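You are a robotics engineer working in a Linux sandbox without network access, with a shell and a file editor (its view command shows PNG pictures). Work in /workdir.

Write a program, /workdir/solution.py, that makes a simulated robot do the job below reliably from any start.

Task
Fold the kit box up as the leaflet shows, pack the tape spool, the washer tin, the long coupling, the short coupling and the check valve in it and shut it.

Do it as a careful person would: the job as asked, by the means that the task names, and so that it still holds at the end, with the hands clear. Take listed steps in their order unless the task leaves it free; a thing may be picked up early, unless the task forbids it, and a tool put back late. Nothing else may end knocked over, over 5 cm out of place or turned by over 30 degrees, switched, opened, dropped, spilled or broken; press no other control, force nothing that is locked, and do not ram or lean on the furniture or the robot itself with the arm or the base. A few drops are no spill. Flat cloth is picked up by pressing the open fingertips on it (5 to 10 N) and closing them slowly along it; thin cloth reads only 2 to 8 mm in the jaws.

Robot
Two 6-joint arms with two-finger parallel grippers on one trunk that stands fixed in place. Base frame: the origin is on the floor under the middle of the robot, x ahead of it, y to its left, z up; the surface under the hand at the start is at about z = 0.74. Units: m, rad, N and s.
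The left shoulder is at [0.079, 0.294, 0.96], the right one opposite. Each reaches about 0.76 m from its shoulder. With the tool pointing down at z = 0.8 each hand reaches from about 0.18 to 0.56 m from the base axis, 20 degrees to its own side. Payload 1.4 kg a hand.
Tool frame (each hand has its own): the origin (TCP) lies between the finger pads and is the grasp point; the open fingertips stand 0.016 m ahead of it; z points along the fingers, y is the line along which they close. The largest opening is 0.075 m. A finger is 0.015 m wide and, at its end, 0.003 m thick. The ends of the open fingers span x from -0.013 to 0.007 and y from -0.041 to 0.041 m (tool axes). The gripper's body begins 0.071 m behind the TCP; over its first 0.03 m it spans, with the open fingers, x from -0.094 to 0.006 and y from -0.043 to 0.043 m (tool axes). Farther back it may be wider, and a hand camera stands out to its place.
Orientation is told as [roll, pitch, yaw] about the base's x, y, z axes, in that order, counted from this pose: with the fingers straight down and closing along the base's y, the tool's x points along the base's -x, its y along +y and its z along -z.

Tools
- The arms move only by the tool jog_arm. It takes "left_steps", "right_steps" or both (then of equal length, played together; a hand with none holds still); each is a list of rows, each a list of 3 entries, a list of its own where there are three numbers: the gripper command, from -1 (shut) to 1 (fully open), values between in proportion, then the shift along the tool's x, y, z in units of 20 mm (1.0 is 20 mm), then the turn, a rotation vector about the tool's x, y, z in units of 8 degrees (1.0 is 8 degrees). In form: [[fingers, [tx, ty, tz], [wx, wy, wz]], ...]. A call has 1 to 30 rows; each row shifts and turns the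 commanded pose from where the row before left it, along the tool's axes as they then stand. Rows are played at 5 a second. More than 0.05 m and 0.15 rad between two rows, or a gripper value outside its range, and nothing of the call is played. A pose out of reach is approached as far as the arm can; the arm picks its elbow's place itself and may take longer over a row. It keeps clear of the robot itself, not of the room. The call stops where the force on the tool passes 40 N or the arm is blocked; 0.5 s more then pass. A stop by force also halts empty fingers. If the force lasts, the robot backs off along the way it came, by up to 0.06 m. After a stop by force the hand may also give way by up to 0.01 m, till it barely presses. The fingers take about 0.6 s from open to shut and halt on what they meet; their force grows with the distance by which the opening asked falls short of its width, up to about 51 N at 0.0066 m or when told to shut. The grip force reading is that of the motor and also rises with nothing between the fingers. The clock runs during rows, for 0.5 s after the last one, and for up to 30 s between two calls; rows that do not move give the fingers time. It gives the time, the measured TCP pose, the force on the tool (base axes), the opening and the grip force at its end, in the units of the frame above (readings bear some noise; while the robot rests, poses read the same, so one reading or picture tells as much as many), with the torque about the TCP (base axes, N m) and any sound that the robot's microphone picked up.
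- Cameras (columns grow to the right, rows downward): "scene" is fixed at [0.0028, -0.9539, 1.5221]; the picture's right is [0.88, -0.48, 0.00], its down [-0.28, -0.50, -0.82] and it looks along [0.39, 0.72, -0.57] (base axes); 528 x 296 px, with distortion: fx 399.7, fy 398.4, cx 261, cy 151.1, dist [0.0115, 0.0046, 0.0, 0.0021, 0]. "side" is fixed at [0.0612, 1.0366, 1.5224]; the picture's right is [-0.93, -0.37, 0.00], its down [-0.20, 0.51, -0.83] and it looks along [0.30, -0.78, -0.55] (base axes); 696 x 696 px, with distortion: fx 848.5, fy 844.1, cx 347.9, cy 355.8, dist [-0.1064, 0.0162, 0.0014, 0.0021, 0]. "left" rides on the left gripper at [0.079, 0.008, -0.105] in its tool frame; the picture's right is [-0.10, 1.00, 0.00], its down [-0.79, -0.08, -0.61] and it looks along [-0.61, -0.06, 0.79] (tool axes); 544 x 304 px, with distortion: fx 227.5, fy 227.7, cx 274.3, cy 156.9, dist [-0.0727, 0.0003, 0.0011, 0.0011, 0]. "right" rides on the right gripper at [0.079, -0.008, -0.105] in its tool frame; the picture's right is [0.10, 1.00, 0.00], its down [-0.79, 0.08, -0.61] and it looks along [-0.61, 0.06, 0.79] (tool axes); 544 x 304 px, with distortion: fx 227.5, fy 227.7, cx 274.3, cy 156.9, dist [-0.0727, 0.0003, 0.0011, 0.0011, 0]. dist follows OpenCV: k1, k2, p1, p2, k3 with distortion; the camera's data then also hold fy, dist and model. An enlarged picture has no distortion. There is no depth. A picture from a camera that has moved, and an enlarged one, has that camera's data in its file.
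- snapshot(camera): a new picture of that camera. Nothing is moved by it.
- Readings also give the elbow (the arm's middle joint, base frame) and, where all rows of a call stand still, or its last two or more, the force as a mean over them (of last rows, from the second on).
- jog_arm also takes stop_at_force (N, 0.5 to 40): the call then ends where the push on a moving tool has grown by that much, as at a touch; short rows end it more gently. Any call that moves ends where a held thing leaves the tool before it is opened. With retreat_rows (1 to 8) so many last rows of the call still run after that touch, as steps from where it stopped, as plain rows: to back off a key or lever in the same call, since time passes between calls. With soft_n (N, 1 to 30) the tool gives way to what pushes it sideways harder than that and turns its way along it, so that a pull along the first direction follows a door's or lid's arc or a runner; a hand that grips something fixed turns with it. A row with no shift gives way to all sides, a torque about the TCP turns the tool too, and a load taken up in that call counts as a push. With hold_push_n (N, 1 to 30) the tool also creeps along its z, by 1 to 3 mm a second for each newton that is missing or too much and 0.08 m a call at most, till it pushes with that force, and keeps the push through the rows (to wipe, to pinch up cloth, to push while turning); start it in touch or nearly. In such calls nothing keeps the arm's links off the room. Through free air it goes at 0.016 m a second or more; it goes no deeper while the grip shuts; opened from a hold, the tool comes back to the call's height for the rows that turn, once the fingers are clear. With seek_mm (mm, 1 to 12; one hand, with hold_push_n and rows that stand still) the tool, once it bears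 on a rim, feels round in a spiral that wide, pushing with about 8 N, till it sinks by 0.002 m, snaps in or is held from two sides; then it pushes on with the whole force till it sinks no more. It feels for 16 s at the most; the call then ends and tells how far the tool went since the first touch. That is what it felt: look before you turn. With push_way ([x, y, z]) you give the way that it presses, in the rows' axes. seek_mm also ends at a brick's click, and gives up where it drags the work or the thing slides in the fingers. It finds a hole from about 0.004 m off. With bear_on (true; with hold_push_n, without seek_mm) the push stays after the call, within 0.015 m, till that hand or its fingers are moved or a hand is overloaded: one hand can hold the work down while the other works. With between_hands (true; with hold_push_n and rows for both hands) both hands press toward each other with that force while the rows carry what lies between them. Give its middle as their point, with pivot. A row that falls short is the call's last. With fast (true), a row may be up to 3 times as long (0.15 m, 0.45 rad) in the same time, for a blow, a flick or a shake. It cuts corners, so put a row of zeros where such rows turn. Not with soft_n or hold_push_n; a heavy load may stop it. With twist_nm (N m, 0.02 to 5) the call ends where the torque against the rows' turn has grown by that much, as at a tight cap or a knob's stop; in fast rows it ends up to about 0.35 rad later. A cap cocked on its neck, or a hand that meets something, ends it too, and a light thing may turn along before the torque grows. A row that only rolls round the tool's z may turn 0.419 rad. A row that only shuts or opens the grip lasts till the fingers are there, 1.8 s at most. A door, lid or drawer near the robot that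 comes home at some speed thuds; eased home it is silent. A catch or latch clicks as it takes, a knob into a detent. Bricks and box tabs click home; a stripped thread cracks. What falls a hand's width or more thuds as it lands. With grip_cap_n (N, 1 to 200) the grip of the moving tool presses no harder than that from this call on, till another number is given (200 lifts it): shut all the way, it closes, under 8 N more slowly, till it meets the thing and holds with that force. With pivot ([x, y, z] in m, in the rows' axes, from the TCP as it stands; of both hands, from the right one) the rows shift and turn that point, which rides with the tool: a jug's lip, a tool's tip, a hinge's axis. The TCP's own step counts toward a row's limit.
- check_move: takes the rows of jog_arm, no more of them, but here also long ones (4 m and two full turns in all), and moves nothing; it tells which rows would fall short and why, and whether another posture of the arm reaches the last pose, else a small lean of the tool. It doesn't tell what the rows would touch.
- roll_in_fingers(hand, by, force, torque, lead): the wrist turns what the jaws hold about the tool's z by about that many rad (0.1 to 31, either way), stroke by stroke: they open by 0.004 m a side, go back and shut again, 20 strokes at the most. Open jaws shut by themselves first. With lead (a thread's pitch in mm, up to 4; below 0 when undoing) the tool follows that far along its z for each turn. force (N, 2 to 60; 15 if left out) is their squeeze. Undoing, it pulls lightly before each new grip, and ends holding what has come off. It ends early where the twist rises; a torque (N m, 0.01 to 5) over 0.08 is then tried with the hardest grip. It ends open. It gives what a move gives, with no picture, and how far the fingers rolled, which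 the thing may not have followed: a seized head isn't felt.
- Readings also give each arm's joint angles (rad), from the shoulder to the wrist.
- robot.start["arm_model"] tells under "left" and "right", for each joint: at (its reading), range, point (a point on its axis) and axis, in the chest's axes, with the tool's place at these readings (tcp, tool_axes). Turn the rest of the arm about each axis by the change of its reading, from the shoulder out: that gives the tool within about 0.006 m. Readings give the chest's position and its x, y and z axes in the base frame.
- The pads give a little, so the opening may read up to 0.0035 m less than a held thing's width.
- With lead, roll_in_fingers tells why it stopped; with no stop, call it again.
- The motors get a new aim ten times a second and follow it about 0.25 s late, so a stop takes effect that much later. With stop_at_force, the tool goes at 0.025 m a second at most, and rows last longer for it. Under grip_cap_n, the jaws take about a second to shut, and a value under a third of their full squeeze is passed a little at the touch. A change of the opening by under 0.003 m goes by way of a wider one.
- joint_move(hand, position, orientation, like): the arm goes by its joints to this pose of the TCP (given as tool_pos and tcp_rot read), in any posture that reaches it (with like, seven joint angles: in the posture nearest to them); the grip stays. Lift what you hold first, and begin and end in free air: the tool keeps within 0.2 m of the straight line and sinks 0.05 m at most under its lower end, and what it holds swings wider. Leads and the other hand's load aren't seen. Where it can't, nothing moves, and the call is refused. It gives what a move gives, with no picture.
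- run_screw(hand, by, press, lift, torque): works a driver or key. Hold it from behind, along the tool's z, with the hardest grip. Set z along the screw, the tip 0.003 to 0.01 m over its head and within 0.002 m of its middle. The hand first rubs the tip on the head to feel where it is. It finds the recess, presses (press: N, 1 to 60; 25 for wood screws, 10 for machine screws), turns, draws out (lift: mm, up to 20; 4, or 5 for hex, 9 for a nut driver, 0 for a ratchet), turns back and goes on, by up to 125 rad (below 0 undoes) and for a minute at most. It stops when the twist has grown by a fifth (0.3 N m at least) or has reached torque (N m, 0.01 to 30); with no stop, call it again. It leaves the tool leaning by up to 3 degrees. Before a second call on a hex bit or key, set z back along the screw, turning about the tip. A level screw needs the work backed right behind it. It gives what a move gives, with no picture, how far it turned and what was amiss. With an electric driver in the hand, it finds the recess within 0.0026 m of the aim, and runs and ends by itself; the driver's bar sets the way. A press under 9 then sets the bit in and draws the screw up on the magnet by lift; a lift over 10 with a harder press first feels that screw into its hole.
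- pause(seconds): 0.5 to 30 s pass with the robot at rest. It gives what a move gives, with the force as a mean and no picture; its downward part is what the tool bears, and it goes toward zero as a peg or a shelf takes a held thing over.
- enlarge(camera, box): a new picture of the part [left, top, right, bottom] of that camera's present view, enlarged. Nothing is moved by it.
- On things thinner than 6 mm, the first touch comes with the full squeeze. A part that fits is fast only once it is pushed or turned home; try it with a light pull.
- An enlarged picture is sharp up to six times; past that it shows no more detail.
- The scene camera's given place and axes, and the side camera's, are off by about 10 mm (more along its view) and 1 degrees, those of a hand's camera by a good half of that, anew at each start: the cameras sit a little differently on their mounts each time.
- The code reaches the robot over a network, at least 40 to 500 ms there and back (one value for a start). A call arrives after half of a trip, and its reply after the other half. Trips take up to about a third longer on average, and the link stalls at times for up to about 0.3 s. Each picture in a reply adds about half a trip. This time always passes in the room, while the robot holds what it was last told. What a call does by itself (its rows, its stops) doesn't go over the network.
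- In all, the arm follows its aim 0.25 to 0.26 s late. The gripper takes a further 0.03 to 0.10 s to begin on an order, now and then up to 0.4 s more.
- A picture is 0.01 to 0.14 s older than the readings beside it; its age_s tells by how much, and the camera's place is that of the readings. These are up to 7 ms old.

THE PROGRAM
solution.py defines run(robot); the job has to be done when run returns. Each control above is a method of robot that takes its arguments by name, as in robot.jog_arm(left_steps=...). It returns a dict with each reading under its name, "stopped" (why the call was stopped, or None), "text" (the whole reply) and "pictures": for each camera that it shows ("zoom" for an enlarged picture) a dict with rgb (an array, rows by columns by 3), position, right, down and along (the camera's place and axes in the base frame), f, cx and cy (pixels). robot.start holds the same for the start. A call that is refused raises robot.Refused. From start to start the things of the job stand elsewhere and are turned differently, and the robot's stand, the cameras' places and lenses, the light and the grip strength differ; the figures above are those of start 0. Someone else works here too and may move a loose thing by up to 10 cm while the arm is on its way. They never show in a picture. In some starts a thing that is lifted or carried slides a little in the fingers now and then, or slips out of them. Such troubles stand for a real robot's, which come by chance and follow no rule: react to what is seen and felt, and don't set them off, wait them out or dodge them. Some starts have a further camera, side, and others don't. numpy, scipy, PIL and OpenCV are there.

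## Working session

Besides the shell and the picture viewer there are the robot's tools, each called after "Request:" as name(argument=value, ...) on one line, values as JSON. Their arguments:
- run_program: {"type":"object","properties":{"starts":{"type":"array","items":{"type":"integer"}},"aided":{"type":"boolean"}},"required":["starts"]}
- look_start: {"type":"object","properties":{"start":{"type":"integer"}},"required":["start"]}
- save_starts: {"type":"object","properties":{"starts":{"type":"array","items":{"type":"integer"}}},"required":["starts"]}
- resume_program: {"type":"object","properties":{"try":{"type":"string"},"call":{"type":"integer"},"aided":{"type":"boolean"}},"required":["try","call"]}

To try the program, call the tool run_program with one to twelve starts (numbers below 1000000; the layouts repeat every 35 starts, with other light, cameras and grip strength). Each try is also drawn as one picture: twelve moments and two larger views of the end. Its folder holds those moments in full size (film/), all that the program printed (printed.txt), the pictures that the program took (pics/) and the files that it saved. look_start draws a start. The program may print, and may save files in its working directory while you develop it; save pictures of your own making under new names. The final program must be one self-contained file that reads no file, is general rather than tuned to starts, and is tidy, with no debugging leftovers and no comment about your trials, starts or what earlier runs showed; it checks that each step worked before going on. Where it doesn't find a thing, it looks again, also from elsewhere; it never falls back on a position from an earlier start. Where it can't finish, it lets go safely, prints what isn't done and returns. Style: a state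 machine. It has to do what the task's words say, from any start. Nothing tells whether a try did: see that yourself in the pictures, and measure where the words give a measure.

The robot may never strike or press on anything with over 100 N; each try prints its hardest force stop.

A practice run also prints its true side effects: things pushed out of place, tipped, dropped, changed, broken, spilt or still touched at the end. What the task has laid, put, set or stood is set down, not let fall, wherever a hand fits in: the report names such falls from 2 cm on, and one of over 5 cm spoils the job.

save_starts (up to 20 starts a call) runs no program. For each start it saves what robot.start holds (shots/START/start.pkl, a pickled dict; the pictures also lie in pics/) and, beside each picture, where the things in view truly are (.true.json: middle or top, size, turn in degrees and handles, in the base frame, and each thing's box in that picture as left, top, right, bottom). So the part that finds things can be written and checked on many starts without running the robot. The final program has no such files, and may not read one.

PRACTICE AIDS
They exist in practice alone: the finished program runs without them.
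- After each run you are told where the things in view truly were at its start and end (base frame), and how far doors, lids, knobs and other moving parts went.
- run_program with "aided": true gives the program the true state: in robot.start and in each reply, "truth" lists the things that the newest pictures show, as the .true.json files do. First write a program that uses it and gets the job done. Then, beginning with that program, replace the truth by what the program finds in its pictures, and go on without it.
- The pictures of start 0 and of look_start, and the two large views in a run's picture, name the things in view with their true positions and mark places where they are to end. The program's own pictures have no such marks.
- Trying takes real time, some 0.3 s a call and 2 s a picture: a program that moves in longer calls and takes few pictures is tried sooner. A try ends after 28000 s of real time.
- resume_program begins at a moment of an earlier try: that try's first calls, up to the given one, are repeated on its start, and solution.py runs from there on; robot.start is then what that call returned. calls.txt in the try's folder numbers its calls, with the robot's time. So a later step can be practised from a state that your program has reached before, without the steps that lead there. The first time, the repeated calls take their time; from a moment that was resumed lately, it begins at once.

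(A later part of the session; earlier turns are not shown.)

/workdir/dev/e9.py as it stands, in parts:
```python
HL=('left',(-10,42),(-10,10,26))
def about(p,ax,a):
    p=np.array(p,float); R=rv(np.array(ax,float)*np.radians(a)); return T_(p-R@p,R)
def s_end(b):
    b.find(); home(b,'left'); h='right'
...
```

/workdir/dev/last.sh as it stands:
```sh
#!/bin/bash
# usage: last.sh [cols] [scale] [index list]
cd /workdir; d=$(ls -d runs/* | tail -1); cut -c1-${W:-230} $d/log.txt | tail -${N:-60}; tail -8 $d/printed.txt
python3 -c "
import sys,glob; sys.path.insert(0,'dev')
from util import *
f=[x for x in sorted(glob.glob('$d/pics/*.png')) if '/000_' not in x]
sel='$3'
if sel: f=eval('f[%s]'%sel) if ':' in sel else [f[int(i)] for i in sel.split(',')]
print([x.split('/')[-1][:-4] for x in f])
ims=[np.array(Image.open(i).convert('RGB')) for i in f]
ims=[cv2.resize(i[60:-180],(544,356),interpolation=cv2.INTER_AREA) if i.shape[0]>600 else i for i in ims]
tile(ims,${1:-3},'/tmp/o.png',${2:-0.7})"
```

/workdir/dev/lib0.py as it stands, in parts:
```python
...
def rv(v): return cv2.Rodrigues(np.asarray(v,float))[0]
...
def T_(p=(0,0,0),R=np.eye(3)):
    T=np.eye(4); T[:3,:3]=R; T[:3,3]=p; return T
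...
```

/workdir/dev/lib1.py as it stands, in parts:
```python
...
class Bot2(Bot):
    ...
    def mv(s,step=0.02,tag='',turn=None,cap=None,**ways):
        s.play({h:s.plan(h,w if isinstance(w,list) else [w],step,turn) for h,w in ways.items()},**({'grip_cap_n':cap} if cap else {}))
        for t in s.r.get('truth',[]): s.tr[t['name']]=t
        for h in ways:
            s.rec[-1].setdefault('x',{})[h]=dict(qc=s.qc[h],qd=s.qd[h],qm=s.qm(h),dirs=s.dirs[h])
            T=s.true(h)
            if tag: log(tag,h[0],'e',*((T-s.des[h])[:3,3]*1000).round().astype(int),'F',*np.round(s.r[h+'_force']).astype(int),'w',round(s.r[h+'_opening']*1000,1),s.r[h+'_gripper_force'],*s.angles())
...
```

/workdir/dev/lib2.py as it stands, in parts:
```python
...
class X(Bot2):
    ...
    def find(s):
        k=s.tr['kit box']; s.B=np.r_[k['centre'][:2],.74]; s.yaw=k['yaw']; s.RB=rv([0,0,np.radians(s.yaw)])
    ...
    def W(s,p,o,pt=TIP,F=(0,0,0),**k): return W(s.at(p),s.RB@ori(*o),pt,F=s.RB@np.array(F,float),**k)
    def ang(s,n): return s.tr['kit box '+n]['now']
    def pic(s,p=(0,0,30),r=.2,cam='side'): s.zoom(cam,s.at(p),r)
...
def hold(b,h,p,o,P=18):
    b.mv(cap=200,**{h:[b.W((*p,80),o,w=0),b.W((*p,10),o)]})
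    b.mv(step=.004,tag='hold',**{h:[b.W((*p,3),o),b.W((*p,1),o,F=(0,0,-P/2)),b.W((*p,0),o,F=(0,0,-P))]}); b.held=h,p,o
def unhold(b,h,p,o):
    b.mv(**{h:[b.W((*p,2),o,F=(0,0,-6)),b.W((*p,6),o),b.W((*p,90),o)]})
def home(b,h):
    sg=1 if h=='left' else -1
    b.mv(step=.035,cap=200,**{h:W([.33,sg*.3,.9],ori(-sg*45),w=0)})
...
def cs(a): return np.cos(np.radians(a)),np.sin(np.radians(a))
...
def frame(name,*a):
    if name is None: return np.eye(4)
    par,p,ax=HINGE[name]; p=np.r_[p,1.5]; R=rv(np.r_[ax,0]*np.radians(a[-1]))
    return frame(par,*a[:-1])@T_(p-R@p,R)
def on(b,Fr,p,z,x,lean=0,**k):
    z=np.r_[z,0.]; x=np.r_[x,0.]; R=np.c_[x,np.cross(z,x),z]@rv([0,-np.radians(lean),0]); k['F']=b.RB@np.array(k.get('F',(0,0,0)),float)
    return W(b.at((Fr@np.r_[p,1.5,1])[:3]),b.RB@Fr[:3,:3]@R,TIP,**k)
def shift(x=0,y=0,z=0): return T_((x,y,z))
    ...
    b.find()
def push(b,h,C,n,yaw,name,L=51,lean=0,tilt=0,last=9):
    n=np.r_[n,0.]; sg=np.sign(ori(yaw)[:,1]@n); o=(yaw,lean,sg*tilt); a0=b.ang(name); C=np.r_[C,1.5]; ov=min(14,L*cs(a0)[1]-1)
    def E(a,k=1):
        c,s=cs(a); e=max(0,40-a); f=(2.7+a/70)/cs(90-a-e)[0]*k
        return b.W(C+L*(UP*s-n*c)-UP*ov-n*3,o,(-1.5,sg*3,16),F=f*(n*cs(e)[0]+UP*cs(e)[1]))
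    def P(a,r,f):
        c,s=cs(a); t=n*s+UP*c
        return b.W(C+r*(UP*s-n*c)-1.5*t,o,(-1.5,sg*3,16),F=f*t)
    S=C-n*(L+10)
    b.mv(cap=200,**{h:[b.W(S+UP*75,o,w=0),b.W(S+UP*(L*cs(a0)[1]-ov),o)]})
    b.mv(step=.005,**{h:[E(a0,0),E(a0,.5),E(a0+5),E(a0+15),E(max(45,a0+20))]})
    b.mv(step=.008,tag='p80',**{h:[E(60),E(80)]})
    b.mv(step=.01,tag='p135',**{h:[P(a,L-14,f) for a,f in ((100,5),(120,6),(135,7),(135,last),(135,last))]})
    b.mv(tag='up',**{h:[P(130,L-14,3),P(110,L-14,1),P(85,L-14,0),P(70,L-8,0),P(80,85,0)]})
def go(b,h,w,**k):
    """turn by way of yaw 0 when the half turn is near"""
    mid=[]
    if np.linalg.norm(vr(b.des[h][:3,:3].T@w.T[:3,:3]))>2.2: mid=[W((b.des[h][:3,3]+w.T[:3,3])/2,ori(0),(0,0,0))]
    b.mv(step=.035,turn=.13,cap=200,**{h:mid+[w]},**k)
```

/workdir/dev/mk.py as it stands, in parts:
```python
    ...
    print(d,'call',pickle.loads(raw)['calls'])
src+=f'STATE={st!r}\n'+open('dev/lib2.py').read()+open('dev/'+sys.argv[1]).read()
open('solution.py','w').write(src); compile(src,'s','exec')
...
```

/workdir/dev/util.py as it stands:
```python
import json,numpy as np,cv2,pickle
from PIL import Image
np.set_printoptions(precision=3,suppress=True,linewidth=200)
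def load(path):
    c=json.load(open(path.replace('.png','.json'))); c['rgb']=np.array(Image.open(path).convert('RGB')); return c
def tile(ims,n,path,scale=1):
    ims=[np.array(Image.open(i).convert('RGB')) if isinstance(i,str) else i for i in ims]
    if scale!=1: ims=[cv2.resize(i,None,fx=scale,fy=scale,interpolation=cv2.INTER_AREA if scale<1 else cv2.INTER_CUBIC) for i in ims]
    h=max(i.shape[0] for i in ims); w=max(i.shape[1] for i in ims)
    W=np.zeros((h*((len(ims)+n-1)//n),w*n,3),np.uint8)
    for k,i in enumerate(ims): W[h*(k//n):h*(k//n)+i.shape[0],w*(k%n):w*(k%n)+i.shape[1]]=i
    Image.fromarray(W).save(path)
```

```bash
cd /workdir; W=170 bash dev/last.sh 3 0.7
```

```text
== drag
p145 f9 r e 2 1 2 F -10 -1 8 w 0.0 42.8 lfe=-12.9 ls=141.1 rfe=-0.9 rs=73.8 lbe=-12.9 rbe=-0.9 [0.383, -0.113, 0.741, -1.0, 0]
up r e -1 -2 0 F 1 -1 -4 w 0.0 42.1 lfe=-0.8 ls=79.1 lbe=-0.9 
p150 f12 r e 5 2 4 F -9 -2 13 w 0.0 42.8 lfe=-22.3 ls=145.1 lbe=-22.3 
up r e -2 0 -1 F 2 -1 -4 w 0.0 42.3 lfe=-9.9 ls=83.4 lbe=-9.9 
p155 f15 r e 6 4 4 F -8 -1 14 w 0.0 42.5 lfe=-33.6 ls=148.9 lbe=-33.5 
up r e -1 0 -1 F 0 -1 -3 w 0.0 42.0 lfe=-25.2 ls=87.2 lbe=-25.2 
p160 f19 r e 8 4 -1 F -8 0 14 w 0.0 42.6 lfe=-73.2 ls=159.9 lbe=-73.2 
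up r e -1 0 -1 F 1 -1 -4 w 0.0 42.8 lfe=-36.6 ls=91.2 lbe=-36.6 
p160 f24 r e 9 4 -1 F -9 0 17 w 0.0 42.8 lfe=-77.9 ls=160.9 lbe=-77.8 
up r e 0 0 0 F 1 0 -4 w 0.0 42.2 lfe=-40.4 ls=93.6 lbe=-40.4 
p155 f15 r e -5 -2 2 F 6 2 12 w 0.0 42.8 rfe=-19.1 rs=143.8 rbe=-19.1 
up r e 1 -4 -1 F 0 0 -4 w 0.0 42.7 rfe=-9.3 rs=81.7 rbe=-9.3 
p165 f22 r e -7 -2 2 F 8 0 19 w 0.0 42.1 rfe=-38.1 rs=150.2 rbe=-38.1 
up r e -1 -1 -2 F -1 0 -4 w 0.0 42.4 rfe=-35.4 rs=88.6 rbe=-35.3 
== end
['071_zoom', '101_zoom']
```

```bash
cd /workdir
python3 - <<'EOF'
s=open('dev/lib2.py').read()
s=s.replace("tilt=0,last=9)","tilt=0,last=19,end=160)")
s=s.replace("[P(a,L-14,f) for a,f in ((100,5),(120,6),(135,7),(135,last),(135,last))]","[P(a,L-12,f) for a,f in ((100,5),(120,6),(135,7),(end,8),(end,last),(end,last))]")
s=s.replace("b.mv(tag='up',**{h:[P(130,L-14,3),P(110,L-14,1),P(85,L-14,0),","b.mv(step=.008,tag='up',**{h:[P(end,L-12,4),P(130,L-12,2),P(110,L-12,1),P(90,L-12,0),")
s+='''def about(p,ax,a):
    p=np.array(p,float); R=rv(np.array(ax,float)*np.radians(a)); return T_(p-R@p,R)
'''
open('dev/lib2.py','w').write(s)
EOF
cat > dev/e11.py <<'EOF'
def ear(b,h,sx,sy):
    b.find(); x=(0,sy*sx); lean,r,e0,out=(15,36,-15,5) if sx>0 else (0,27,12,18)
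    P=lambda s,e,z=0,o=0,**k:on(b,shift(x=sx*o,z=z)@frame(('ear',sx,sy),s,e),(sx*119,sy*(73+r)),(-sx,0),x,lean,**k)
    go(b,h,P(88,e0,45,out,w=72)); b.mv(**{h:[P(88,e0,0,out)]})
    b.mv(cap=30,tag='clamp',**{h:[P(87,e0,0,out/2,w=30)]+[P(87,e0,w=0)]*4})
    b.mv(tag='ear',**{h:[P(87,e) for e in range(25,146,15)]})
    b.mv(cap=200,tag='back',**{h:[P(87,e) for e in range(130,75,-10)]+[P(88,80,w=35)]*3+[P(88,80,50)]})
HL=('left',(-10,58),(-10,10,26)); HR=('right',(-10,-30),(10,10,-26))
def s_sides(b):
    b.mv(right=b.W((100,-60,90),(90,8),w=0),cap=200)
    hold(b,*HL,P=21)
    push(b,'right',(91.5,-50),(-1,0),90,'right side',lean=5,tilt=3,last=22); push(b,'right',(-91.5,-50),(1,0),90,'left side',lean=5,last=18)
    h,p,o=HL; b.find(); b.fake=(.384,-.04); b.mv(step=.01,tag='drag',left=[b.W((p[0],p[1]+y,0),o,F=(0,3*min(1,y/10),-12)) for y in (0,10,105)]); b.find(); unhold(b,*HL)
def s_ears(b):
    b.find(); H=('left',(0,112),HL[2]); hold(b,*H,P=13); ear(b,'right',1,-1); ear(b,'right',-1,-1); unhold(b,*H)
    b.find(); H=('right',(0,-112),HR[2]); go(b,'right',b.W((*H[1],90),H[2],w=0)); hold(b,*H,P=13)
    ear(b,'left',1,1); ear(b,'left',-1,1); unhold(b,*H)
def s_tilt(b):
    b.find(); home(b,'left'); h='right'
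    P=lambda s,t,z=0,**k:on(b,shift(z=z)@about((0,-76.5,1.5),(1,0,0),t)@frame(('side',-1),s),(-116,-12),(1,0),(0,-1),0,**k)
    go(b,h,P(88,0,55,w=50)); b.mv(right=[P(88,0)]); b.mv(cap=200,tag='clamp',right=[P(90,0,w=0)]*4)
    b.mv(tag='t50',right=[P(90,t,F=(0,0,-3)) for t in (5,15,25,35,45,55)])
    b.mv(tag='back',right=[P(90,t) for t in (40,25,10,0)]+[P(90,0,w=35)]*3+[P(90,0,60)])
def s_roll(b):
    H=('left',(-10,45),HL[2])
    b.find(); go(b,'right',b.W((-10,-160,100),(0,0,-15),w=0)); go(b,'left',b.W((*H[1],100),H[2],w=0)); hold(b,*H,P=20); a0=b.ang('front wall')
    def Q(y,z,t=0,w=0,F=(0,0)): return b.W((-10,y,z),(0,0,t),(-1.5,w/2,16),F=(0,*F),w=w)
    def A(a,t,f=2):
        c,s=cs(a); d=cs(t); return Q(-76.5-106*c-20*d[1]-6*d[0],1.5+106*s-20*d[0]+6*d[1],t,F=(f*s+f*c*.5,f*c*.7))
    def B(p,w,f=4,fy=1.5,r=38):
        c,s=cs(p); return Q(-74+r*s-2*c,53+r*c+2*s,0,w,F=(f*max(c,0)+fy,-f*s))
    b.mv(right=[Q(-205,60,-35),Q(-195,22,-35),A(a0,-35,0)])
    b.mv(step=.01,tag='a90',right=[A(a0+8,-35),A(45,-32),A(60,-25),A(75,-12),A(90,0)])
    b.mv(step=.01,tag='b60',right=[B(0,0),B(30,10),B(60,42)]); b.mv(step=.007,tag='b90',right=[B(90,50)]); b.pic()
    b.mv(step=.007,tag='b120',right=[B(120,42,fy=2.5)]); b.mv(step=.007,tag='b150',right=[B(135,34,fy=3),B(150,24,fy=3)]); b.pic()
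    b.mv(step=.003,cap=25,tag='b180',right=[B(165,14,fy=3)]+[Q(-73,14,F=(3,-1))]*6)
    b.mv(cap=200,tag='open',right=[Q(-58,14,w=30)]*3+[Q(-58,90,w=30)]); b.pic()
def s_end(b): pass
EOF
python3 dev/mk.py e11.py 28 sides
```

```text
runs/028_start13 call 34
dry rows 471 == sides | == ears | UNREACHABLE left [0.2783 0.0579 0.8302] 0.03293704251328517 [0.7315 0.264  2.1556 0.6959 1.5941 2.0595]
```

Request:
resume_program(try="028_start13", call=34, aided=true)

```text
start 13: the program ran to its end; ended at 300 s after 65 calls; force stops 0; side effects: kit box is still touched; kit box inner is still touched; picture: runs/034_start13/film.png
truly, at the start (base frame, m): kit box middle [0.398, -0.116, 0.741], turned 0.0 degrees; tape spool middle [0.275, 0.282, 0.748], turned 92.0 degrees; kit box inside top [0.398, -0.114, 0.743], turned 0.0 degrees; washer tin middle [0.341, 0.249, 0.75], turned -176.0 degrees; long coupling middle [0.299, -0.309, 0.761], turned 121.0 degrees; short coupling middle [0.243, -0.447, 0.754], turned 141.0 degrees; check valve middle [0.304, -0.366, 0.752], turned -172.0 degrees; kit box left front ear middle [0.28, -0.217, 0.741], turned to 0.0 degrees (shut 90.0, open 0.0); kit box inner wall middle [0.397, -0.275, 0.741], turned to 0.0 degrees (shut 90.0, open 0.0); kit box wall top middle [0.397, -0.247, 0.741], turned to 0.0 degrees (shut 90.0, open 0.0); kit box front wall middle [0.397, -0.218, 0.741], turned to 0.0 degrees (shut 90.0, open 0.0); kit box left side middle [0.281, -0.115, 0.741], turned to -0.0 degrees (shut 90.0, open 0.0); kit box right front ear middle [0.515, -0.219, 0.741], turned to -0.0 degrees (shut 90.0, open 0.0); kit box lid flap middle [0.4, 0.176, 0.741], turned to 0.0 degrees (shut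 90.0, open 0.0); kit box right side middle [0.515, -0.116, 0.742], turned to -0.0 degrees (shut 90.0, open 0.0); kit box left back ear middle [0.282, -0.013, 0.741], turned to 0.0 degrees (shut 90.0, open 0.0)
truly, at the end (base frame, m): kit box middle [0.39, -0.033, 0.741], turned -1.0 degrees; tape spool middle [0.275, 0.282, 0.748], turned 92.0 degrees; kit box inside top [0.39, -0.032, 0.743], turned -1.0 degrees; washer tin middle [0.344, 0.295, 0.75], turned -172.0 degrees; long coupling middle [0.296, -0.312, 0.761], turned 125.0 degrees; short coupling middle [0.243, -0.447, 0.754], turned 141.0 degrees; check valve middle [0.304, -0.366, 0.752], turned -172.0 degrees; kit box inner wall middle [0.387, -0.125, 0.815], turned to 11.8 degrees (shut 90.0, open 0.0); kit box back wall middle [0.392, 0.069, 0.743], turned to 2.9 degrees (shut 90.0, open 0.0); kit box left back ear middle [0.325, 0.048, 0.77], turned to 76.4 degrees (shut 90.0, open 0.0); kit box wall top middle [0.387, -0.135, 0.789], turned to 41.3 degrees (shut 90.0, open 0.0); kit box right back ear middle [0.459, 0.045, 0.77], turned to 76.7 degrees (shut 90.0, open 0.0); kit box front wall middle [0.387, -0.123, 0.764], turned to 59.2 degrees (shut 90.0, open 0.0); kit box left front ear middle [0.322, -0.108, 0.77], turned to 83.6 degrees (shut 90.0, open 0.0); kit box left side middle [0.295, -0.031, 0.767], turned to 82.7 degrees (shut 90.0, open 0.0); kit box right front ear middle [0.454, -0.112, 0.771], turned to 83.2 degrees (shut 90.0, open 0.0)
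truly, parts that move: kit box left front ear turns from 90 (shut) to 0 (open) degrees: 0 at the start, -37.3 to 143.8 on the way, 83.6 at the end; kit box inner wall turns from 90 (shut) to 0 (open) degrees: 0 at the start, 0 to 28.6 on the way, 11.8 at the end; kit box wall top turns from 90 (shut) to 0 (open) degrees: 0 at the start, 0 to 62.7 on the way, 41.3 at the end; kit box front wall turns from 90 (shut) to 0 (open) degrees: 0 at the start, -0.1 to 95.1 on the way, 59.2 at the end; kit box left side turns from 90 (shut) to 0 (open) degrees: -0 at the start, -0 to 150.3 on the way, 82.7 at the end; kit box right front ear turns from 90 (shut) to 0 (open) degrees: -0 at the start, -27.8 to 144.8 on the way, 83.2 at the end; kit box lid flap turns from 90 (shut) to 0 (open) degrees: 0 at the start, 0 to 0.3 on the way, 0.3 at the end; kit box right side turns from 90 (shut) to 0 (open) degrees: -0 at the start, -0 to 147.3 on the way, 79.6 at the end
```

```bash
cd /workdir; W=150 bash dev/last.sh 3 0.7
```

```text
== sides
hold l e -6 7 -1 F -1 3 22 w 0.0 45.2 ls=16.2 rs=15.4 [0.384, -0.112, 0.741, 0.0, 0]
p80 r e -7 -2 -2 F 10 2 -1 w 0.0 43.1 rs=80.5 [0.382, -0.112, 0.741, -1.0, 0]
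p135 r e -8 -1 -1 F 8 1 21 w 0.0 42.2 rfe=-27.8 rs=147.3 rbe=-27.7 [0.382, -0.113, 0.741, -1.0, 0]
up r e -1 0 -2 F 0 1 -3 w 0.0 42.9 rfe=-24.8 rs=81.5 rbe=-24.8 
p80 r e -5 -5 1 F -8 -3 4 w 0.0 42.5 ls=73.8 [0.383, -0.113, 0.741, -1.0, 0]
p135 r e 4 2 6 F -8 0 20 w 0.0 42.5 lfe=-37.3 ls=150.3 lbe=-37.2 
up r e 0 0 0 F 2 -1 -3 w 0.0 42.8 lfe=-34.5 ls=82.0 lbe=-34.5 
drag l e 4 -7 0 F 2 -6 8 w 0.0 45.3 lfe=-33.8 rs=80.2 [0.385, -0.042, 0.741, -4.0, 0]
== ears
hold l e 0 4 0 F 0 0 15 w 0.0 44.7  [0.386, -0.048, 0.742, -4.0, 0]
clamp r e 4 2 5 F 6 1 -1 w 17.3 0.1  
ear r e 1 -6 5 F -7 -7 2 w 2.2 30.0 rfe=144.8 rs=86.9 [0.386, -0.049, 0.741, -4.0, 0]
back r e 3 0 -1 F 1 0 -4 w 34.9 0.0 rfe=77.5 rs=81.9 
clamp r e -3 -2 1 F -4 -1 2 w 27.2 0.1 lfe=-2.6 ls=82.8 
ear r e 2 5 2 F 3 7 0 w 2.6 31.4 lfe=143.8 ls=85.6 [0.385, -0.049, 0.741, -4.0, 0]
back r e 1 -1 0 F 0 0 -3 w 35.2 0.0 lfe=75.8 ls=82.4 
hold r e -6 -2 -2 F 1 0 14 w 0.0 44.7  
clamp l e -2 2 -3 F 4 -1 -2 w 21.1 0.2 rbe=-18.2 
ear l e -2 -1 -3 F -10 7 -2 w 2.6 30.9 rs=86.0 rbe=144.2 [0.385, -0.049, 0.742, -4.0, 0]
back l e 3 -2 3 F 0 1 -4 w 35.2 0.0 rs=82.3 rbe=77.0 
clamp l e -5 3 1 F -6 3 2 w 22.4 0.2 ls=84.3 lbe=-3.5 [0.385, -0.049, 0.741, -4.0, 0]
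ear l e -2 1 3 F 4 -4 0 w 2.2 31.2 ls=88.0 lbe=144.5 [0.384, -0.048, 0.742, -3.0, 0]
back l e 0 2 -1 F -1 0 -3 w 34.9 0.1 ls=82.9 lbe=76.6 [0.384, -0.048, 0.741, -3.0, 0]
== tilt
clamp r e 0 -1 1 F -4 -5 0 w 1.9 58.9 ls=88.8 [0.385, -0.046, 0.743, -3.0, 1]
t50 r e 3 -9 -6 F 0 0 6 w 1.9 59.3 lfe=86.8 wt=1.4 fw=51.1 rfe=79.1 bw=-1.4 [0.387, -0.088, 0.803, -3.0, 52]
back r e 1 1 -1 F 0 0 -3 w 34.9 0.0 lfe=75.8 iw=1.4 fw=19.8 ls=82.9 rfe=76.7 bw=2.2 [0.39, -0.034, 0.742, -2.0, 1]
== roll
hold l e -3 3 -1 F -1 1 20 w 0.0 44.9 rs=79.6 [0.39, -0.034, 0.741, -2.0, 0]
a90 r e 1 5 1 F -6 -6 -1 w 0.0 45.2 lfe=88.8 iw=5.0 wt=5.7 fw=87.2 ls=77.0 rfe=88.8 [0.39, -0.033, 0.741, -1.0, 0]
b60 r e 3 3 2 F 0 -1 7 w 41.6 0.1 lfe=113.1 iw=14.3 wt=36.5 fw=95.1 ls=76.0 rfe=112.1 
b90 r e 3 4 7 F 0 -2 10 w 49.6 0.1 lfe=115.6 iw=15.1 wt=55.1 ls=78.3 rfe=115.8 
b120 r e 3 9 20 F 2 -2 18 w 41.3 0.0 iw=28.6 wt=51.5 ls=80.4 
b150 r e 5 15 32 F 1 1 20 w 25.0 3.4 iw=27.2 wt=55.7 ls=81.7 
b180 r e 4 16 37 F 1 0 23 w 0.0 20.0 lfe=117.2 iw=21.1 wt=62.7 ls=83.0 rfe=117.3 
open r e 0 -1 -1 F 0 0 -3 w 30.1 0.1 lfe=83.7 iw=11.8 wt=41.5 fw=59.3 rfe=83.3 
== end
['128_zoom', '131_zoom', '134_zoom']
```

View /tmp/o.png

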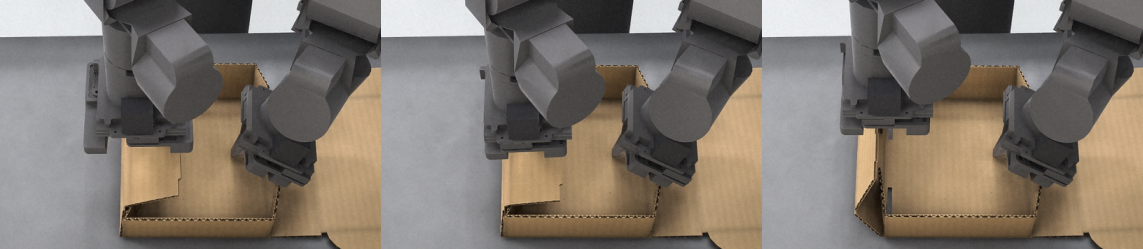

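```bash
cd /workdir
python3 - <<'EOF'
s=open('dev/lib2.py').read()
a=s.index("    b.mv(step=.01,tag='p135'"); e=s.index("def go(")
s=s[:a]+'''    r=L-9
    for i in range(cycles):
        b.mv(step=.01,tag='p135',**{h:[P(a,r,f) for a,f in ((110,5),(125,6),(140,7),(end,8),(end,last),(end,last))]})
        b.mv(step=.008,tag='up',**{h:[P(end,r,4),P(130,r,2),P(110,r,1),P(90,r,0),P(70,r,0)]})
    b.mv(**{h:[P(80,85,0)]})
'''+s[e:]
s=s.replace("last=19,end=160)","last=19,end=160,cycles=3)")
open('dev/lib2.py','w').write(s)
s=open('dev/e11.py').read()
s=s.replace("last=22","last=25").replace("last=18","last=22").replace("(0,27,12,18)","(0,27,14,20)")
s=s.replace("[P(87,e) for e in range(25,146,15)]","[P(87,e) for e in (*range(25,146,15),150,130,110,90,110,130,150)]")
open('dev/e11.py','w').write(s)
EOF
python3 dev/mk.py e11.py 28 sides
```

```text
runs/028_start13 call 34
dry rows 946 == sides | == ears | == tilt | == roll | == end
```

Request:
resume_program(try="028_start13", call=34, aided=true)

```text
start 13: the program ran to its end; ended at 353 s after 77 calls; force stops 0; side effects: kit box is still touched; kit box inner is still touched; picture: runs/035_start13/film.png
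truly, at the start (base frame, m): kit box middle [0.398, -0.116, 0.741], turned 0.0 degrees; tape spool middle [0.275, 0.282, 0.748], turned 92.0 degrees; kit box inside top [0.398, -0.114, 0.743], turned 0.0 degrees; washer tin middle [0.341, 0.249, 0.75], turned -176.0 degrees; long coupling middle [0.299, -0.309, 0.761], turned 121.0 degrees; short coupling middle [0.243, -0.447, 0.754], turned 141.0 degrees; check valve middle [0.304, -0.366, 0.752], turned -172.0 degrees; kit box left front ear middle [0.28, -0.217, 0.741], turned to 0.0 degrees (shut 90.0, open 0.0); kit box inner wall middle [0.397, -0.275, 0.741], turned to 0.0 degrees (shut 90.0, open 0.0); kit box wall top middle [0.397, -0.247, 0.741], turned to 0.0 degrees (shut 90.0, open 0.0); kit box front wall middle [0.397, -0.218, 0.741], turned to 0.0 degrees (shut 90.0, open 0.0); kit box left side middle [0.281, -0.115, 0.741], turned to -0.0 degrees (shut 90.0, open 0.0); kit box right front ear middle [0.515, -0.219, 0.741], turned to -0.0 degrees (shut 90.0, open 0.0); kit box lid flap middle [0.4, 0.176, 0.741], turned to 0.0 degrees (shut 90.0, open 0.0); kit box right side middle [0.515, -0.116, 0.742], turned to -0.0 degrees (shut 90.0, open 0.0); kit box left back ear middle [0.282, -0.013, 0.741], turned to 0.0 degrees (shut 90.0, open 0.0)
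truly, at the end (base frame, m): kit box middle [0.387, -0.039, 0.741], turned -3.0 degrees; tape spool middle [0.275, 0.282, 0.748], turned 92.0 degrees; kit box inside top [0.387, -0.037, 0.743], turned -3.0 degrees; washer tin middle [0.345, 0.299, 0.75], turned -171.0 degrees; long coupling middle [0.296, -0.312, 0.761], turned 125.0 degrees; short coupling middle [0.243, -0.447, 0.754], turned 141.0 degrees; check valve middle [0.304, -0.366, 0.752], turned -172.0 degrees; kit box inner wall middle [0.383, -0.133, 0.812], turned to 11.0 degrees (shut 90.0, open 0.0); kit box back wall middle [0.392, 0.064, 0.741], turned to 0.2 degrees (shut 90.0, open 0.0); kit box left back ear middle [0.325, 0.041, 0.77], turned to 83.1 degrees (shut 90.0, open 0.0); kit box wall top middle [0.382, -0.144, 0.786], turned to 49.3 degrees (shut 90.0, open 0.0); kit box right back ear middle [0.454, 0.036, 0.767], turned to 81.5 degrees (shut 90.0, open 0.0); kit box front wall middle [0.383, -0.13, 0.762], turned to 53.8 degrees (shut 90.0, open 0.0); kit box left front ear middle [0.318, -0.112, 0.77], turned to 82.9 degrees (shut 90.0, open 0.0); kit box left side middle [0.293, -0.034, 0.767], turned to 83.7 degrees (shut 90.0, open 0.0); kit box right front ear middle [0.446, -0.116, 0.768], turned to 86.7 degrees (shut 90.0, open 0.0)
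truly, parts that move: kit box left front ear turns from 90 (shut) to 0 (open) degrees: 0 at the start, -39.6 to 149.3 on the way, 82.9 at the end; kit box inner wall turns from 90 (shut) to 0 (open) degrees: 0 at the start, 0 to 26.3 on the way, 11 at the end; kit box wall top turns from 90 (shut) to 0 (open) degrees: 0 at the start, 0 to 83.1 on the way, 49.3 at the end; kit box front wall turns from 90 (shut) to 0 (open) degrees: 0 at the start, -0.1 to 91.6 on the way, 53.8 at the end; kit box left side turns from 90 (shut) to 0 (open) degrees: -0 at the start, -0 to 151 on the way, 83.7 at the end; kit box right front ear turns from 90 (shut) to 0 (open) degrees: -0 at the start, -78.8 to 149.3 on the way, 86.7 at the end; kit box lid flap turns from 90 (shut) to 0 (open) degrees: 0 at the start, 0 to 0 on the way, -0 at the end; kit box right side turns from 90 (shut) to 0 (open) degrees: -0 at the start, -0 to 161.3 on the way, 85 at the end
```

```bash
cd /workdir; W=130 bash dev/last.sh 3 0.7 | grep -v "^clamp\|^hold"
```

```text
== sides
p80 r e -6 -1 -2 F 10 2 -1 w 0.0 43.1 rs=79.3 [0.383, -0.112, 0.741, -1.0, 0]
p135 r e -7 -2 -2 F 6 1 18 w 0.0 42.2 rfe=-28.8 rs=147.7 rbe=-28.8 [0.382, -0.112, 0.741, -1.0, 0]
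up r e -2 0 2 F -8 -2 0 w 0.0 42.9 rfe=-23.4 rs=81.6 rbe=-23.4 [0.382, -0.113, 0.741, -1.0, 0]
p135 r e -18 -5 -7 F 5 0 17 w 0.0 42.1 rfe=-77.0 rs=160.8 rbe=-77.0 
up r e 1 1 2 F -8 -3 0 w 0.0 42.8 rfe=-39.2 rs=90.4 rbe=-39.2 
p135 r e -19 -7 -6 F 9 0 19 w 0.0 42.7 rfe=-78.8 rs=161.3 rbe=-78.9 
up r e 0 0 -1 F -8 -2 1 w 0.0 42.7 rfe=-42.6 rs=94.0 rbe=-42.6 
p80 r e -2 -3 0 F -7 -4 0 w 0.0 42.6 ls=78.5 [0.383, -0.113, 0.741, -1.0, 0]
p135 r e 1 2 5 F -8 0 21 w 0.0 42.6 lfe=-39.6 ls=151.0 lbe=-39.6 
up r e 0 0 -2 F 4 2 -2 w 0.0 42.3 lfe=-35.8 ls=82.8 lbe=-35.8 
p135 r e 25 9 -13 F -3 -1 2 w 0.0 42.7  
up r e 12 3 1 F 6 2 -2 w 0.0 43.1 ls=81.9 
p135 r e 27 9 -13 F -3 0 2 w 0.0 43.2  
up r e 12 0 1 F 7 1 -1 w 0.0 42.5  
drag l e 4 -4 0 F 2 -7 9 w 0.0 45.8 rs=92.8 [0.384, -0.039, 0.741, -4.0, 0]
== ears
ear r e -1 -4 -2 F -7 -5 0 w 2.2 30.5 rfe=149.3 rs=86.5 [0.385, -0.046, 0.742, -4.0, 1]
back r e 1 0 -1 F -1 0 -2 w 35.2 0.2 rfe=81.4 [0.385, -0.046, 0.741, -4.0, 0]
ear r e 3 8 0 F 2 8 -1 w 2.2 31.3 lfe=149.3 ls=86.2 [0.384, -0.047, 0.741, -5.0, 0]
back r e 2 -2 -1 F 1 1 -2 w 34.9 0.0 lfe=82.4 ls=83.3 [0.384, -0.048, 0.741, -4.0, 0]
ear l e -3 -2 -2 F -9 7 -1 w 2.6 30.4 rs=86.0 rbe=149.6 [0.384, -0.047, 0.741, -4.0, 0]
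back l e 1 -2 0 F 0 0 -4 w 35.2 0.0 rbe=81.7 [0.383, -0.047, 0.742, -4.0, 0]
ear l e 0 -1 2 F 2 -3 0 w 2.2 31.4 ls=87.3 lbe=148.8 [0.382, -0.047, 0.742, -4.0, 0]
back l e 3 0 2 F 0 0 -4 w 34.9 0.0 ls=83.7 lbe=83.2 [0.382, -0.047, 0.741, -4.0, 0]
== tilt
t50 r e -1 -6 -6 F 0 -3 10 w 1.9 59.0 lfe=88.4 fw=48.8 ls=91.4 rfe=82.8 bw=-1.5 [0.38, -0.091, 0.799, -6.0, 49]
back r e 3 2 -1 F 0 0 -3 w 34.9 0.1 lfe=82.0 iw=1.3 wt=1.3 fw=21.4 ls=83.8 rfe=80.7 bw=0.0 [0.387, -0.039, 0.741, -3.0, 0]
== roll
a90 r e 2 6 1 F -6 -5 1 w 0.0 44.9 lfe=89.1 iw=5.1 wt=5.8 fw=87.7 ls=81.6 rfe=89.2 
b60 r e 3 4 2 F 0 0 5 w 41.6 0.0 lfe=99.3 iw=14.5 wt=43.1 fw=91.6 rfe=103.6 
b90 r e 3 7 1 F 0 0 6 w 49.6 0.2 lfe=98.0 iw=26.3 wt=58.4 ls=83.6 rfe=97.6 
b120 r e 3 10 16 F 0 -1 13 w 41.6 0.0 lfe=96.8 iw=21.5 wt=67.8 fw=89.6 ls=85.2 rfe=96.3 
b150 r e 3 8 29 F -1 0 20 w 24.0 1.0 lfe=98.7 iw=16.7 wt=72.3 fw=90.8 ls=86.2 rfe=98.9 
b180 r e 3 5 35 F 1 -3 23 w 0.0 7.4 iw=9.1 wt=83.1 ls=88.4 
open r e 1 -1 0 F 1 0 -4 w 30.1 0.1 lfe=83.0 iw=11.0 wt=49.4 fw=54.1 ls=83.7 rfe=86.8 
== end
['142_zoom', '146_zoom', '149_zoom']
```

View /tmp/o.png

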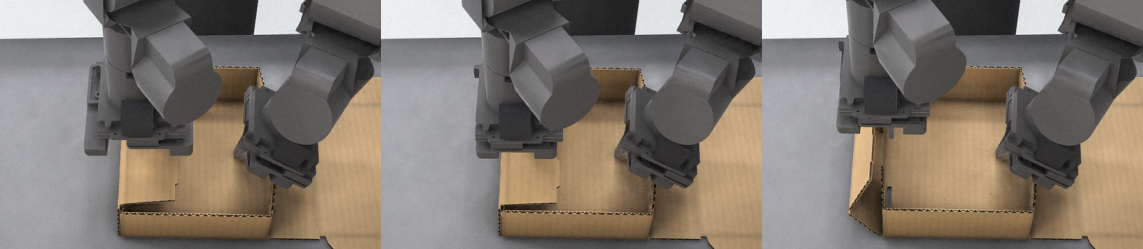

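```bash
cd /workdir
python3 - <<'EOF'
s=open('dev/e11.py').read()
s=s.replace("B(30,10),B(60,42)","B(30,20),B(60,55)").replace("B(90,50)","B(90,68)").replace("B(120,42,fy=2.5)","B(120,62,fy=2.5)").replace("B(135,34,fy=3),B(150,24,fy=3)","B(125,40,fy=3),B(135,34,fy=3),B(150,24,fy=3)")
open('dev/e11.py','w').write(s)
EOF
python3 dev/mk.py e11.py 35 roll
```

```text
runs/035_start13 call 96
dry rows 111 == roll | == end
```

Request:
resume_program(try="035_start13", call=96, aided=true)

```text
start 13: the program ran to its end; ended at 355 s after 15 calls; force stops 0; side effects: kit box is still touched; picture: runs/036_start13/film.png
truly, at the start (base frame, m): kit box middle [0.398, -0.116, 0.741], turned 0.0 degrees; tape spool middle [0.275, 0.282, 0.748], turned 92.0 degrees; kit box inside top [0.398, -0.114, 0.743], turned 0.0 degrees; washer tin middle [0.341, 0.249, 0.75], turned -176.0 degrees; long coupling middle [0.299, -0.309, 0.761], turned 121.0 degrees; short coupling middle [0.243, -0.447, 0.754], turned 141.0 degrees; check valve middle [0.304, -0.366, 0.752], turned -172.0 degrees; kit box left front ear middle [0.28, -0.217, 0.741], turned to 0.0 degrees (shut 90.0, open 0.0); kit box inner wall middle [0.397, -0.275, 0.741], turned to 0.0 degrees (shut 90.0, open 0.0); kit box wall top middle [0.397, -0.247, 0.741], turned to 0.0 degrees (shut 90.0, open 0.0); kit box front wall middle [0.397, -0.218, 0.741], turned to 0.0 degrees (shut 90.0, open 0.0); kit box left side middle [0.281, -0.115, 0.741], turned to -0.0 degrees (shut 90.0, open 0.0); kit box right front ear middle [0.515, -0.219, 0.741], turned to -0.0 degrees (shut 90.0, open 0.0); kit box lid flap middle [0.4, 0.176, 0.741], turned to 0.0 degrees (shut 90.0, open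 0.0); kit box right side middle [0.515, -0.116, 0.742], turned to -0.0 degrees (shut 90.0, open 0.0); kit box left back ear middle [0.282, -0.013, 0.741], turned to 0.0 degrees (shut 90.0, open 0.0)
truly, at the end (base frame, m): kit box middle [0.387, -0.038, 0.741], turned -3.0 degrees; tape spool middle [0.275, 0.282, 0.748], turned 92.0 degrees; kit box inside top [0.387, -0.037, 0.743], turned -3.0 degrees; washer tin middle [0.345, 0.299, 0.75], turned -171.0 degrees; long coupling middle [0.296, -0.312, 0.761], turned 125.0 degrees; short coupling middle [0.243, -0.447, 0.754], turned 141.0 degrees; check valve middle [0.304, -0.366, 0.752], turned -172.0 degrees; kit box inner wall middle [0.383, -0.126, 0.805], turned to 30.6 degrees (shut 90.0, open 0.0); kit box back wall middle [0.392, 0.064, 0.742], turned to 0.4 degrees (shut 90.0, open 0.0); kit box left back ear middle [0.325, 0.041, 0.77], turned to 83.1 degrees (shut 90.0, open 0.0); kit box wall top middle [0.382, -0.146, 0.785], turned to 56.2 degrees (shut 90.0, open 0.0); kit box right back ear middle [0.454, 0.036, 0.767], turned to 81.5 degrees (shut 90.0, open 0.0); kit box front wall middle [0.383, -0.131, 0.762], turned to 51.2 degrees (shut 90.0, open 0.0); kit box left front ear middle [0.318, -0.113, 0.77], turned to 82.4 degrees (shut 90.0, open 0.0); kit box left side middle [0.293, -0.034, 0.767], turned to 83.7 degrees (shut 90.0, open 0.0); kit box right front ear middle [0.446, -0.116, 0.767], turned to 87.3 degrees (shut 90.0, open 0.0)
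truly, parts that move: kit box left front ear turns from 90 (shut) to 0 (open) degrees: 0 at the start, -39.6 to 149.3 on the way, 82.4 at the end; kit box inner wall turns from 90 (shut) to 0 (open) degrees: 0 at the start, 0 to 59.8 on the way, 30.6 at the end; kit box wall top turns from 90 (shut) to 0 (open) degrees: 0 at the start, 0 to 98.2 on the way, 56.2 at the end; kit box front wall turns from 90 (shut) to 0 (open) degrees: 0 at the start, -0.1 to 91.3 on the way, 51.2 at the end; kit box left side turns from 90 (shut) to 0 (open) degrees: -0 at the start, -0 to 151 on the way, 83.7 at the end; kit box right front ear turns from 90 (shut) to 0 (open) degrees: -0 at the start, -78.8 to 149.3 on the way, 87.3 at the end; kit box lid flap turns from 90 (shut) to 0 (open) degrees: 0 at the start, 0 to 0 on the way, -0 at the end; kit box right side turns from 90 (shut) to 0 (open) degrees: -0 at the start, -0 to 161.3 on the way, 85 at the end
```

```bash
cd /workdir; W=150 bash dev/last.sh 3 0.7 | grep -v "^clamp\|^hold"; python3 dev/mk.py e11.py 31 roll
```

```text
== roll
a90 r e 3 6 1 F -5 -4 0 w 0.0 45.1 lfe=89.1 iw=5.0 wt=5.7 fw=87.6 ls=81.6 rfe=89.2 
b60 r e 6 8 2 F 0 0 6 w 54.7 0.1 lfe=97.4 iw=14.0 wt=46.0 fw=91.3 rfe=100.3 
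b90 r e 7 8 0 F 0 1 5 w 67.8 1.1 lfe=94.3 wt=73.2 fw=87.8 ls=85.8 rfe=94.2 
b120 r e 7 10 3 F 0 0 6 w 61.8 0.1 lfe=89.3 wt=93.5 fw=85.3 ls=89.9 rfe=89.3 
b150 r e 6 2 14 F -1 -3 13 w 25.6 8.2 lfe=90.4 iw=27.1 wt=98.1 fw=90.5 rfe=90.0 
b180 r e 6 4 19 F 3 0 17 w 14.7 20.9 iw=59.8 wt=97.3 
open r e 1 -1 -3 F 0 0 -3 w 29.8 0.1 lfe=82.4 iw=30.6 wt=56.2 fw=51.2 ls=83.7 rfe=87.3 [0.387, -0.038, 0.741, -3.0, 0]
== end
['143_zoom', '147_zoom', '150_zoom']
runs/031_start13 call 89
dry rows 111 == roll | == end
```

View /tmp/o.png

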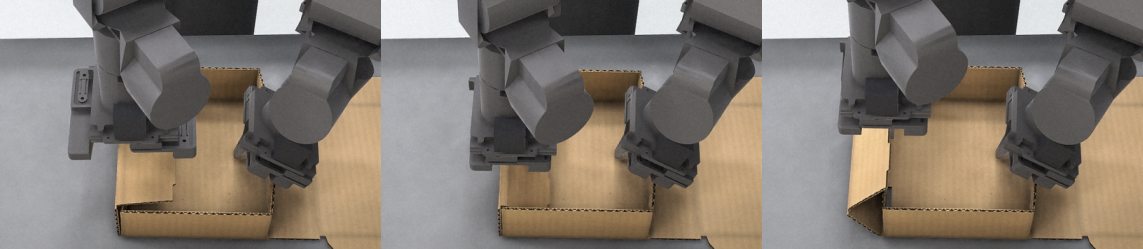

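```bash
cd /workdir; python3 - <<'EOF'
s=open('dev/e11.py').read()
a=s.index("    b.mv(step=.007,tag='b120'"); e=s.index("    b.mv(cap=200,tag='open'")
s=s[:a]+'''    b.mv(step=.007,tag='b120',right=[Q(-30,32,0,60,(2,-5))])
    for w in (36,24,18):
        b.mv(step=.007,tag='down',right=[Q(-80+w,14,0,w,(2,-9))]*3)
        b.mv(step=.007,tag='squeeze',right=[Q(-73,14,F=(2,-3))]*6)
    b.pic()
'''+s[e:]
open('dev/e11.py','w').write(s)
EOF
python3 dev/mk.py e11.py 35 roll
```

```text
runs/035_start13 call 96
dry rows 136 == roll | == end
```

Request:
resume_program(try="035_start13", call=96, aided=true)

```text
start 13: the program ran to its end; ended at 363 s after 19 calls; force stops 0; side effects: kit box is still touched; kit box inner is still touched; picture: runs/037_start13/film.png
truly, at the start (base frame, m): kit box middle [0.398, -0.116, 0.741], turned 0.0 degrees; tape spool middle [0.275, 0.282, 0.748], turned 92.0 degrees; kit box inside top [0.398, -0.114, 0.743], turned 0.0 degrees; washer tin middle [0.341, 0.249, 0.75], turned -176.0 degrees; long coupling middle [0.299, -0.309, 0.761], turned 121.0 degrees; short coupling middle [0.243, -0.447, 0.754], turned 141.0 degrees; check valve middle [0.304, -0.366, 0.752], turned -172.0 degrees; kit box left front ear middle [0.28, -0.217, 0.741], turned to 0.0 degrees (shut 90.0, open 0.0); kit box inner wall middle [0.397, -0.275, 0.741], turned to 0.0 degrees (shut 90.0, open 0.0); kit box wall top middle [0.397, -0.247, 0.741], turned to 0.0 degrees (shut 90.0, open 0.0); kit box front wall middle [0.397, -0.218, 0.741], turned to 0.0 degrees (shut 90.0, open 0.0); kit box left side middle [0.281, -0.115, 0.741], turned to -0.0 degrees (shut 90.0, open 0.0); kit box right front ear middle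 [0.515, -0.219, 0.741], turned to -0.0 degrees (shut 90.0, open 0.0); kit box lid flap middle [0.4, 0.176, 0.741], turned to 0.0 degrees (shut 90.0, open 0.0); kit box right side middle [0.515, -0.116, 0.742], turned to -0.0 degrees (shut 90.0, open 0.0); kit box left back ear middle [0.282, -0.013, 0.741], turned to 0.0 degrees (shut 90.0, open 0.0)
truly, at the end (base frame, m): kit box middle [0.389, -0.038, 0.741], turned -2.0 degrees; tape spool middle [0.275, 0.282, 0.748], turned 92.0 degrees; kit box inside top [0.389, -0.036, 0.743], turned -2.0 degrees; washer tin middle [0.345, 0.299, 0.75], turned -171.0 degrees; long coupling middle [0.296, -0.312, 0.761], turned 125.0 degrees; short coupling middle [0.243, -0.447, 0.754], turned 141.0 degrees; check valve middle [0.304, -0.366, 0.752], turned -172.0 degrees; kit box inner wall middle [0.386, -0.131, 0.82], turned to 1.0 degrees (shut 90.0, open 0.0); kit box back wall middle [0.391, 0.064, 0.742], turned to 0.3 degrees (shut 90.0, open 0.0); kit box wall top middle [0.386, -0.134, 0.792], turned to 28.6 degrees (shut 90.0, open 0.0); kit box left back ear middle [0.324, 0.04, 0.77], turned to 83.0 degrees (shut 90.0, open 0.0); kit box front wall middle [0.386, -0.125, 0.765], turned to 67.1 degrees (shut 90.0, open 0.0); kit box right back ear middle [0.454, 0.038, 0.767], turned to 81.4 degrees (shut 90.0, open 0.0); kit box left front ear middle [0.321, -0.112, 0.771], turned to 85.2 degrees (shut 90.0, open 0.0); kit box left side middle [0.294, -0.036, 0.767], turned to 82.7 degrees (shut 90.0, open 0.0); kit box right front ear middle [0.449, -0.114, 0.767], turned to 88.1 degrees (shut 90.0, open 0.0)
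truly, parts that move: kit box left front ear turns from 90 (shut) to 0 (open) degrees: 0 at the start, 0 to 97.7 on the way, 85.2 at the end; kit box inner wall turns from 90 (shut) to 0 (open) degrees: 0 at the start, -5.8 to 14.4 on the way, 1 at the end; kit box wall top turns from 90 (shut) to 0 (open) degrees: 0 at the start, 0 to 73.9 on the way, 28.6 at the end; kit box front wall turns from 90 (shut) to 0 (open) degrees: 0 at the start, 0 to 91.3 on the way, 67.1 at the end; kit box left side turns from 90 (shut) to 0 (open) degrees: -0 at the start, -0 to 85.8 on the way, 82.7 at the end; kit box right front ear turns from 90 (shut) to 0 (open) degrees: -0 at the start, -0 to 104.5 on the way, 88.1 at the end; kit box lid flap turns from 90 (shut) to 0 (open) degrees: 0 at the start, 0 to 0 on the way, -0 at the end; kit box right side turns from 90 (shut) to 0 (open) degrees: -0 at the start, -0 to 85 on the way, 85 at the end
```

```bash
cd /workdir; W=150 bash dev/last.sh 3 0.7 | grep -v "^clamp\|^hold"; python3 dev/mk.py e11.py 31 roll
```

```text
== roll
a90 r e 3 6 1 F -5 -4 0 w 0.0 44.9 lfe=89.2 iw=5.1 wt=5.8 fw=87.8 ls=81.6 rfe=89.3 
b60 r e 6 9 2 F 0 -1 6 w 54.7 0.0 lfe=97.7 iw=13.4 wt=47.2 fw=91.3 rfe=100.5 
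b90 r e 6 8 -1 F 0 0 4 w 67.8 0.7 lfe=94.1 iw=14.4 wt=73.6 fw=87.6 ls=85.8 rfe=94.0 
b120 r e 4 4 -6 F -4 -4 2 w 59.8 0.1 lfe=88.2 iw=-0.8 wt=46.5 fw=79.5 rfe=89.0 
down r e 1 -10 0 F 0 -1 11 w 36.8 5.6 lfe=87.0 iw=1.4 wt=52.3 fw=74.1 ls=84.0 
squeeze r e 6 -3 12 F 1 0 9 w 2.2 59.4 lfe=96.4 iw=-3.0 wt=7.1 fw=91.0 rfe=104.5 [0.388, -0.039, 0.741, -2.0, 0]
down r e 4 -10 6 F -5 -6 14 w 25.3 6.5 lfe=86.8 iw=0.0 wt=36.1 fw=73.3 rfe=88.6 
squeeze r e 7 -2 13 F 3 0 9 w 2.2 59.3 lfe=92.0 iw=-2.4 wt=6.0 fw=90.7 rfe=95.3 [0.388, -0.038, 0.741, -2.0, 0]
down r e 6 -5 8 F -5 -7 14 w 18.9 5.2 lfe=87.6 iw=0.1 wt=26.9 fw=78.9 rfe=88.9 
squeeze r e 8 -2 12 F 4 1 8 w 2.2 58.7 lfe=90.2 iw=-5.8 wt=2.7 fw=90.5 rfe=90.0 [0.389, -0.038, 0.741, -2.0, 0]
open r e 5 -6 -3 F 1 -1 -3 w 30.1 0.3 lfe=85.3 iw=1.0 wt=28.6 fw=67.4 rfe=88.1 
== end
['144_zoom', '153_zoom', '155_zoom']
runs/031_start13 call 89
dry rows 136 == roll | == end
```

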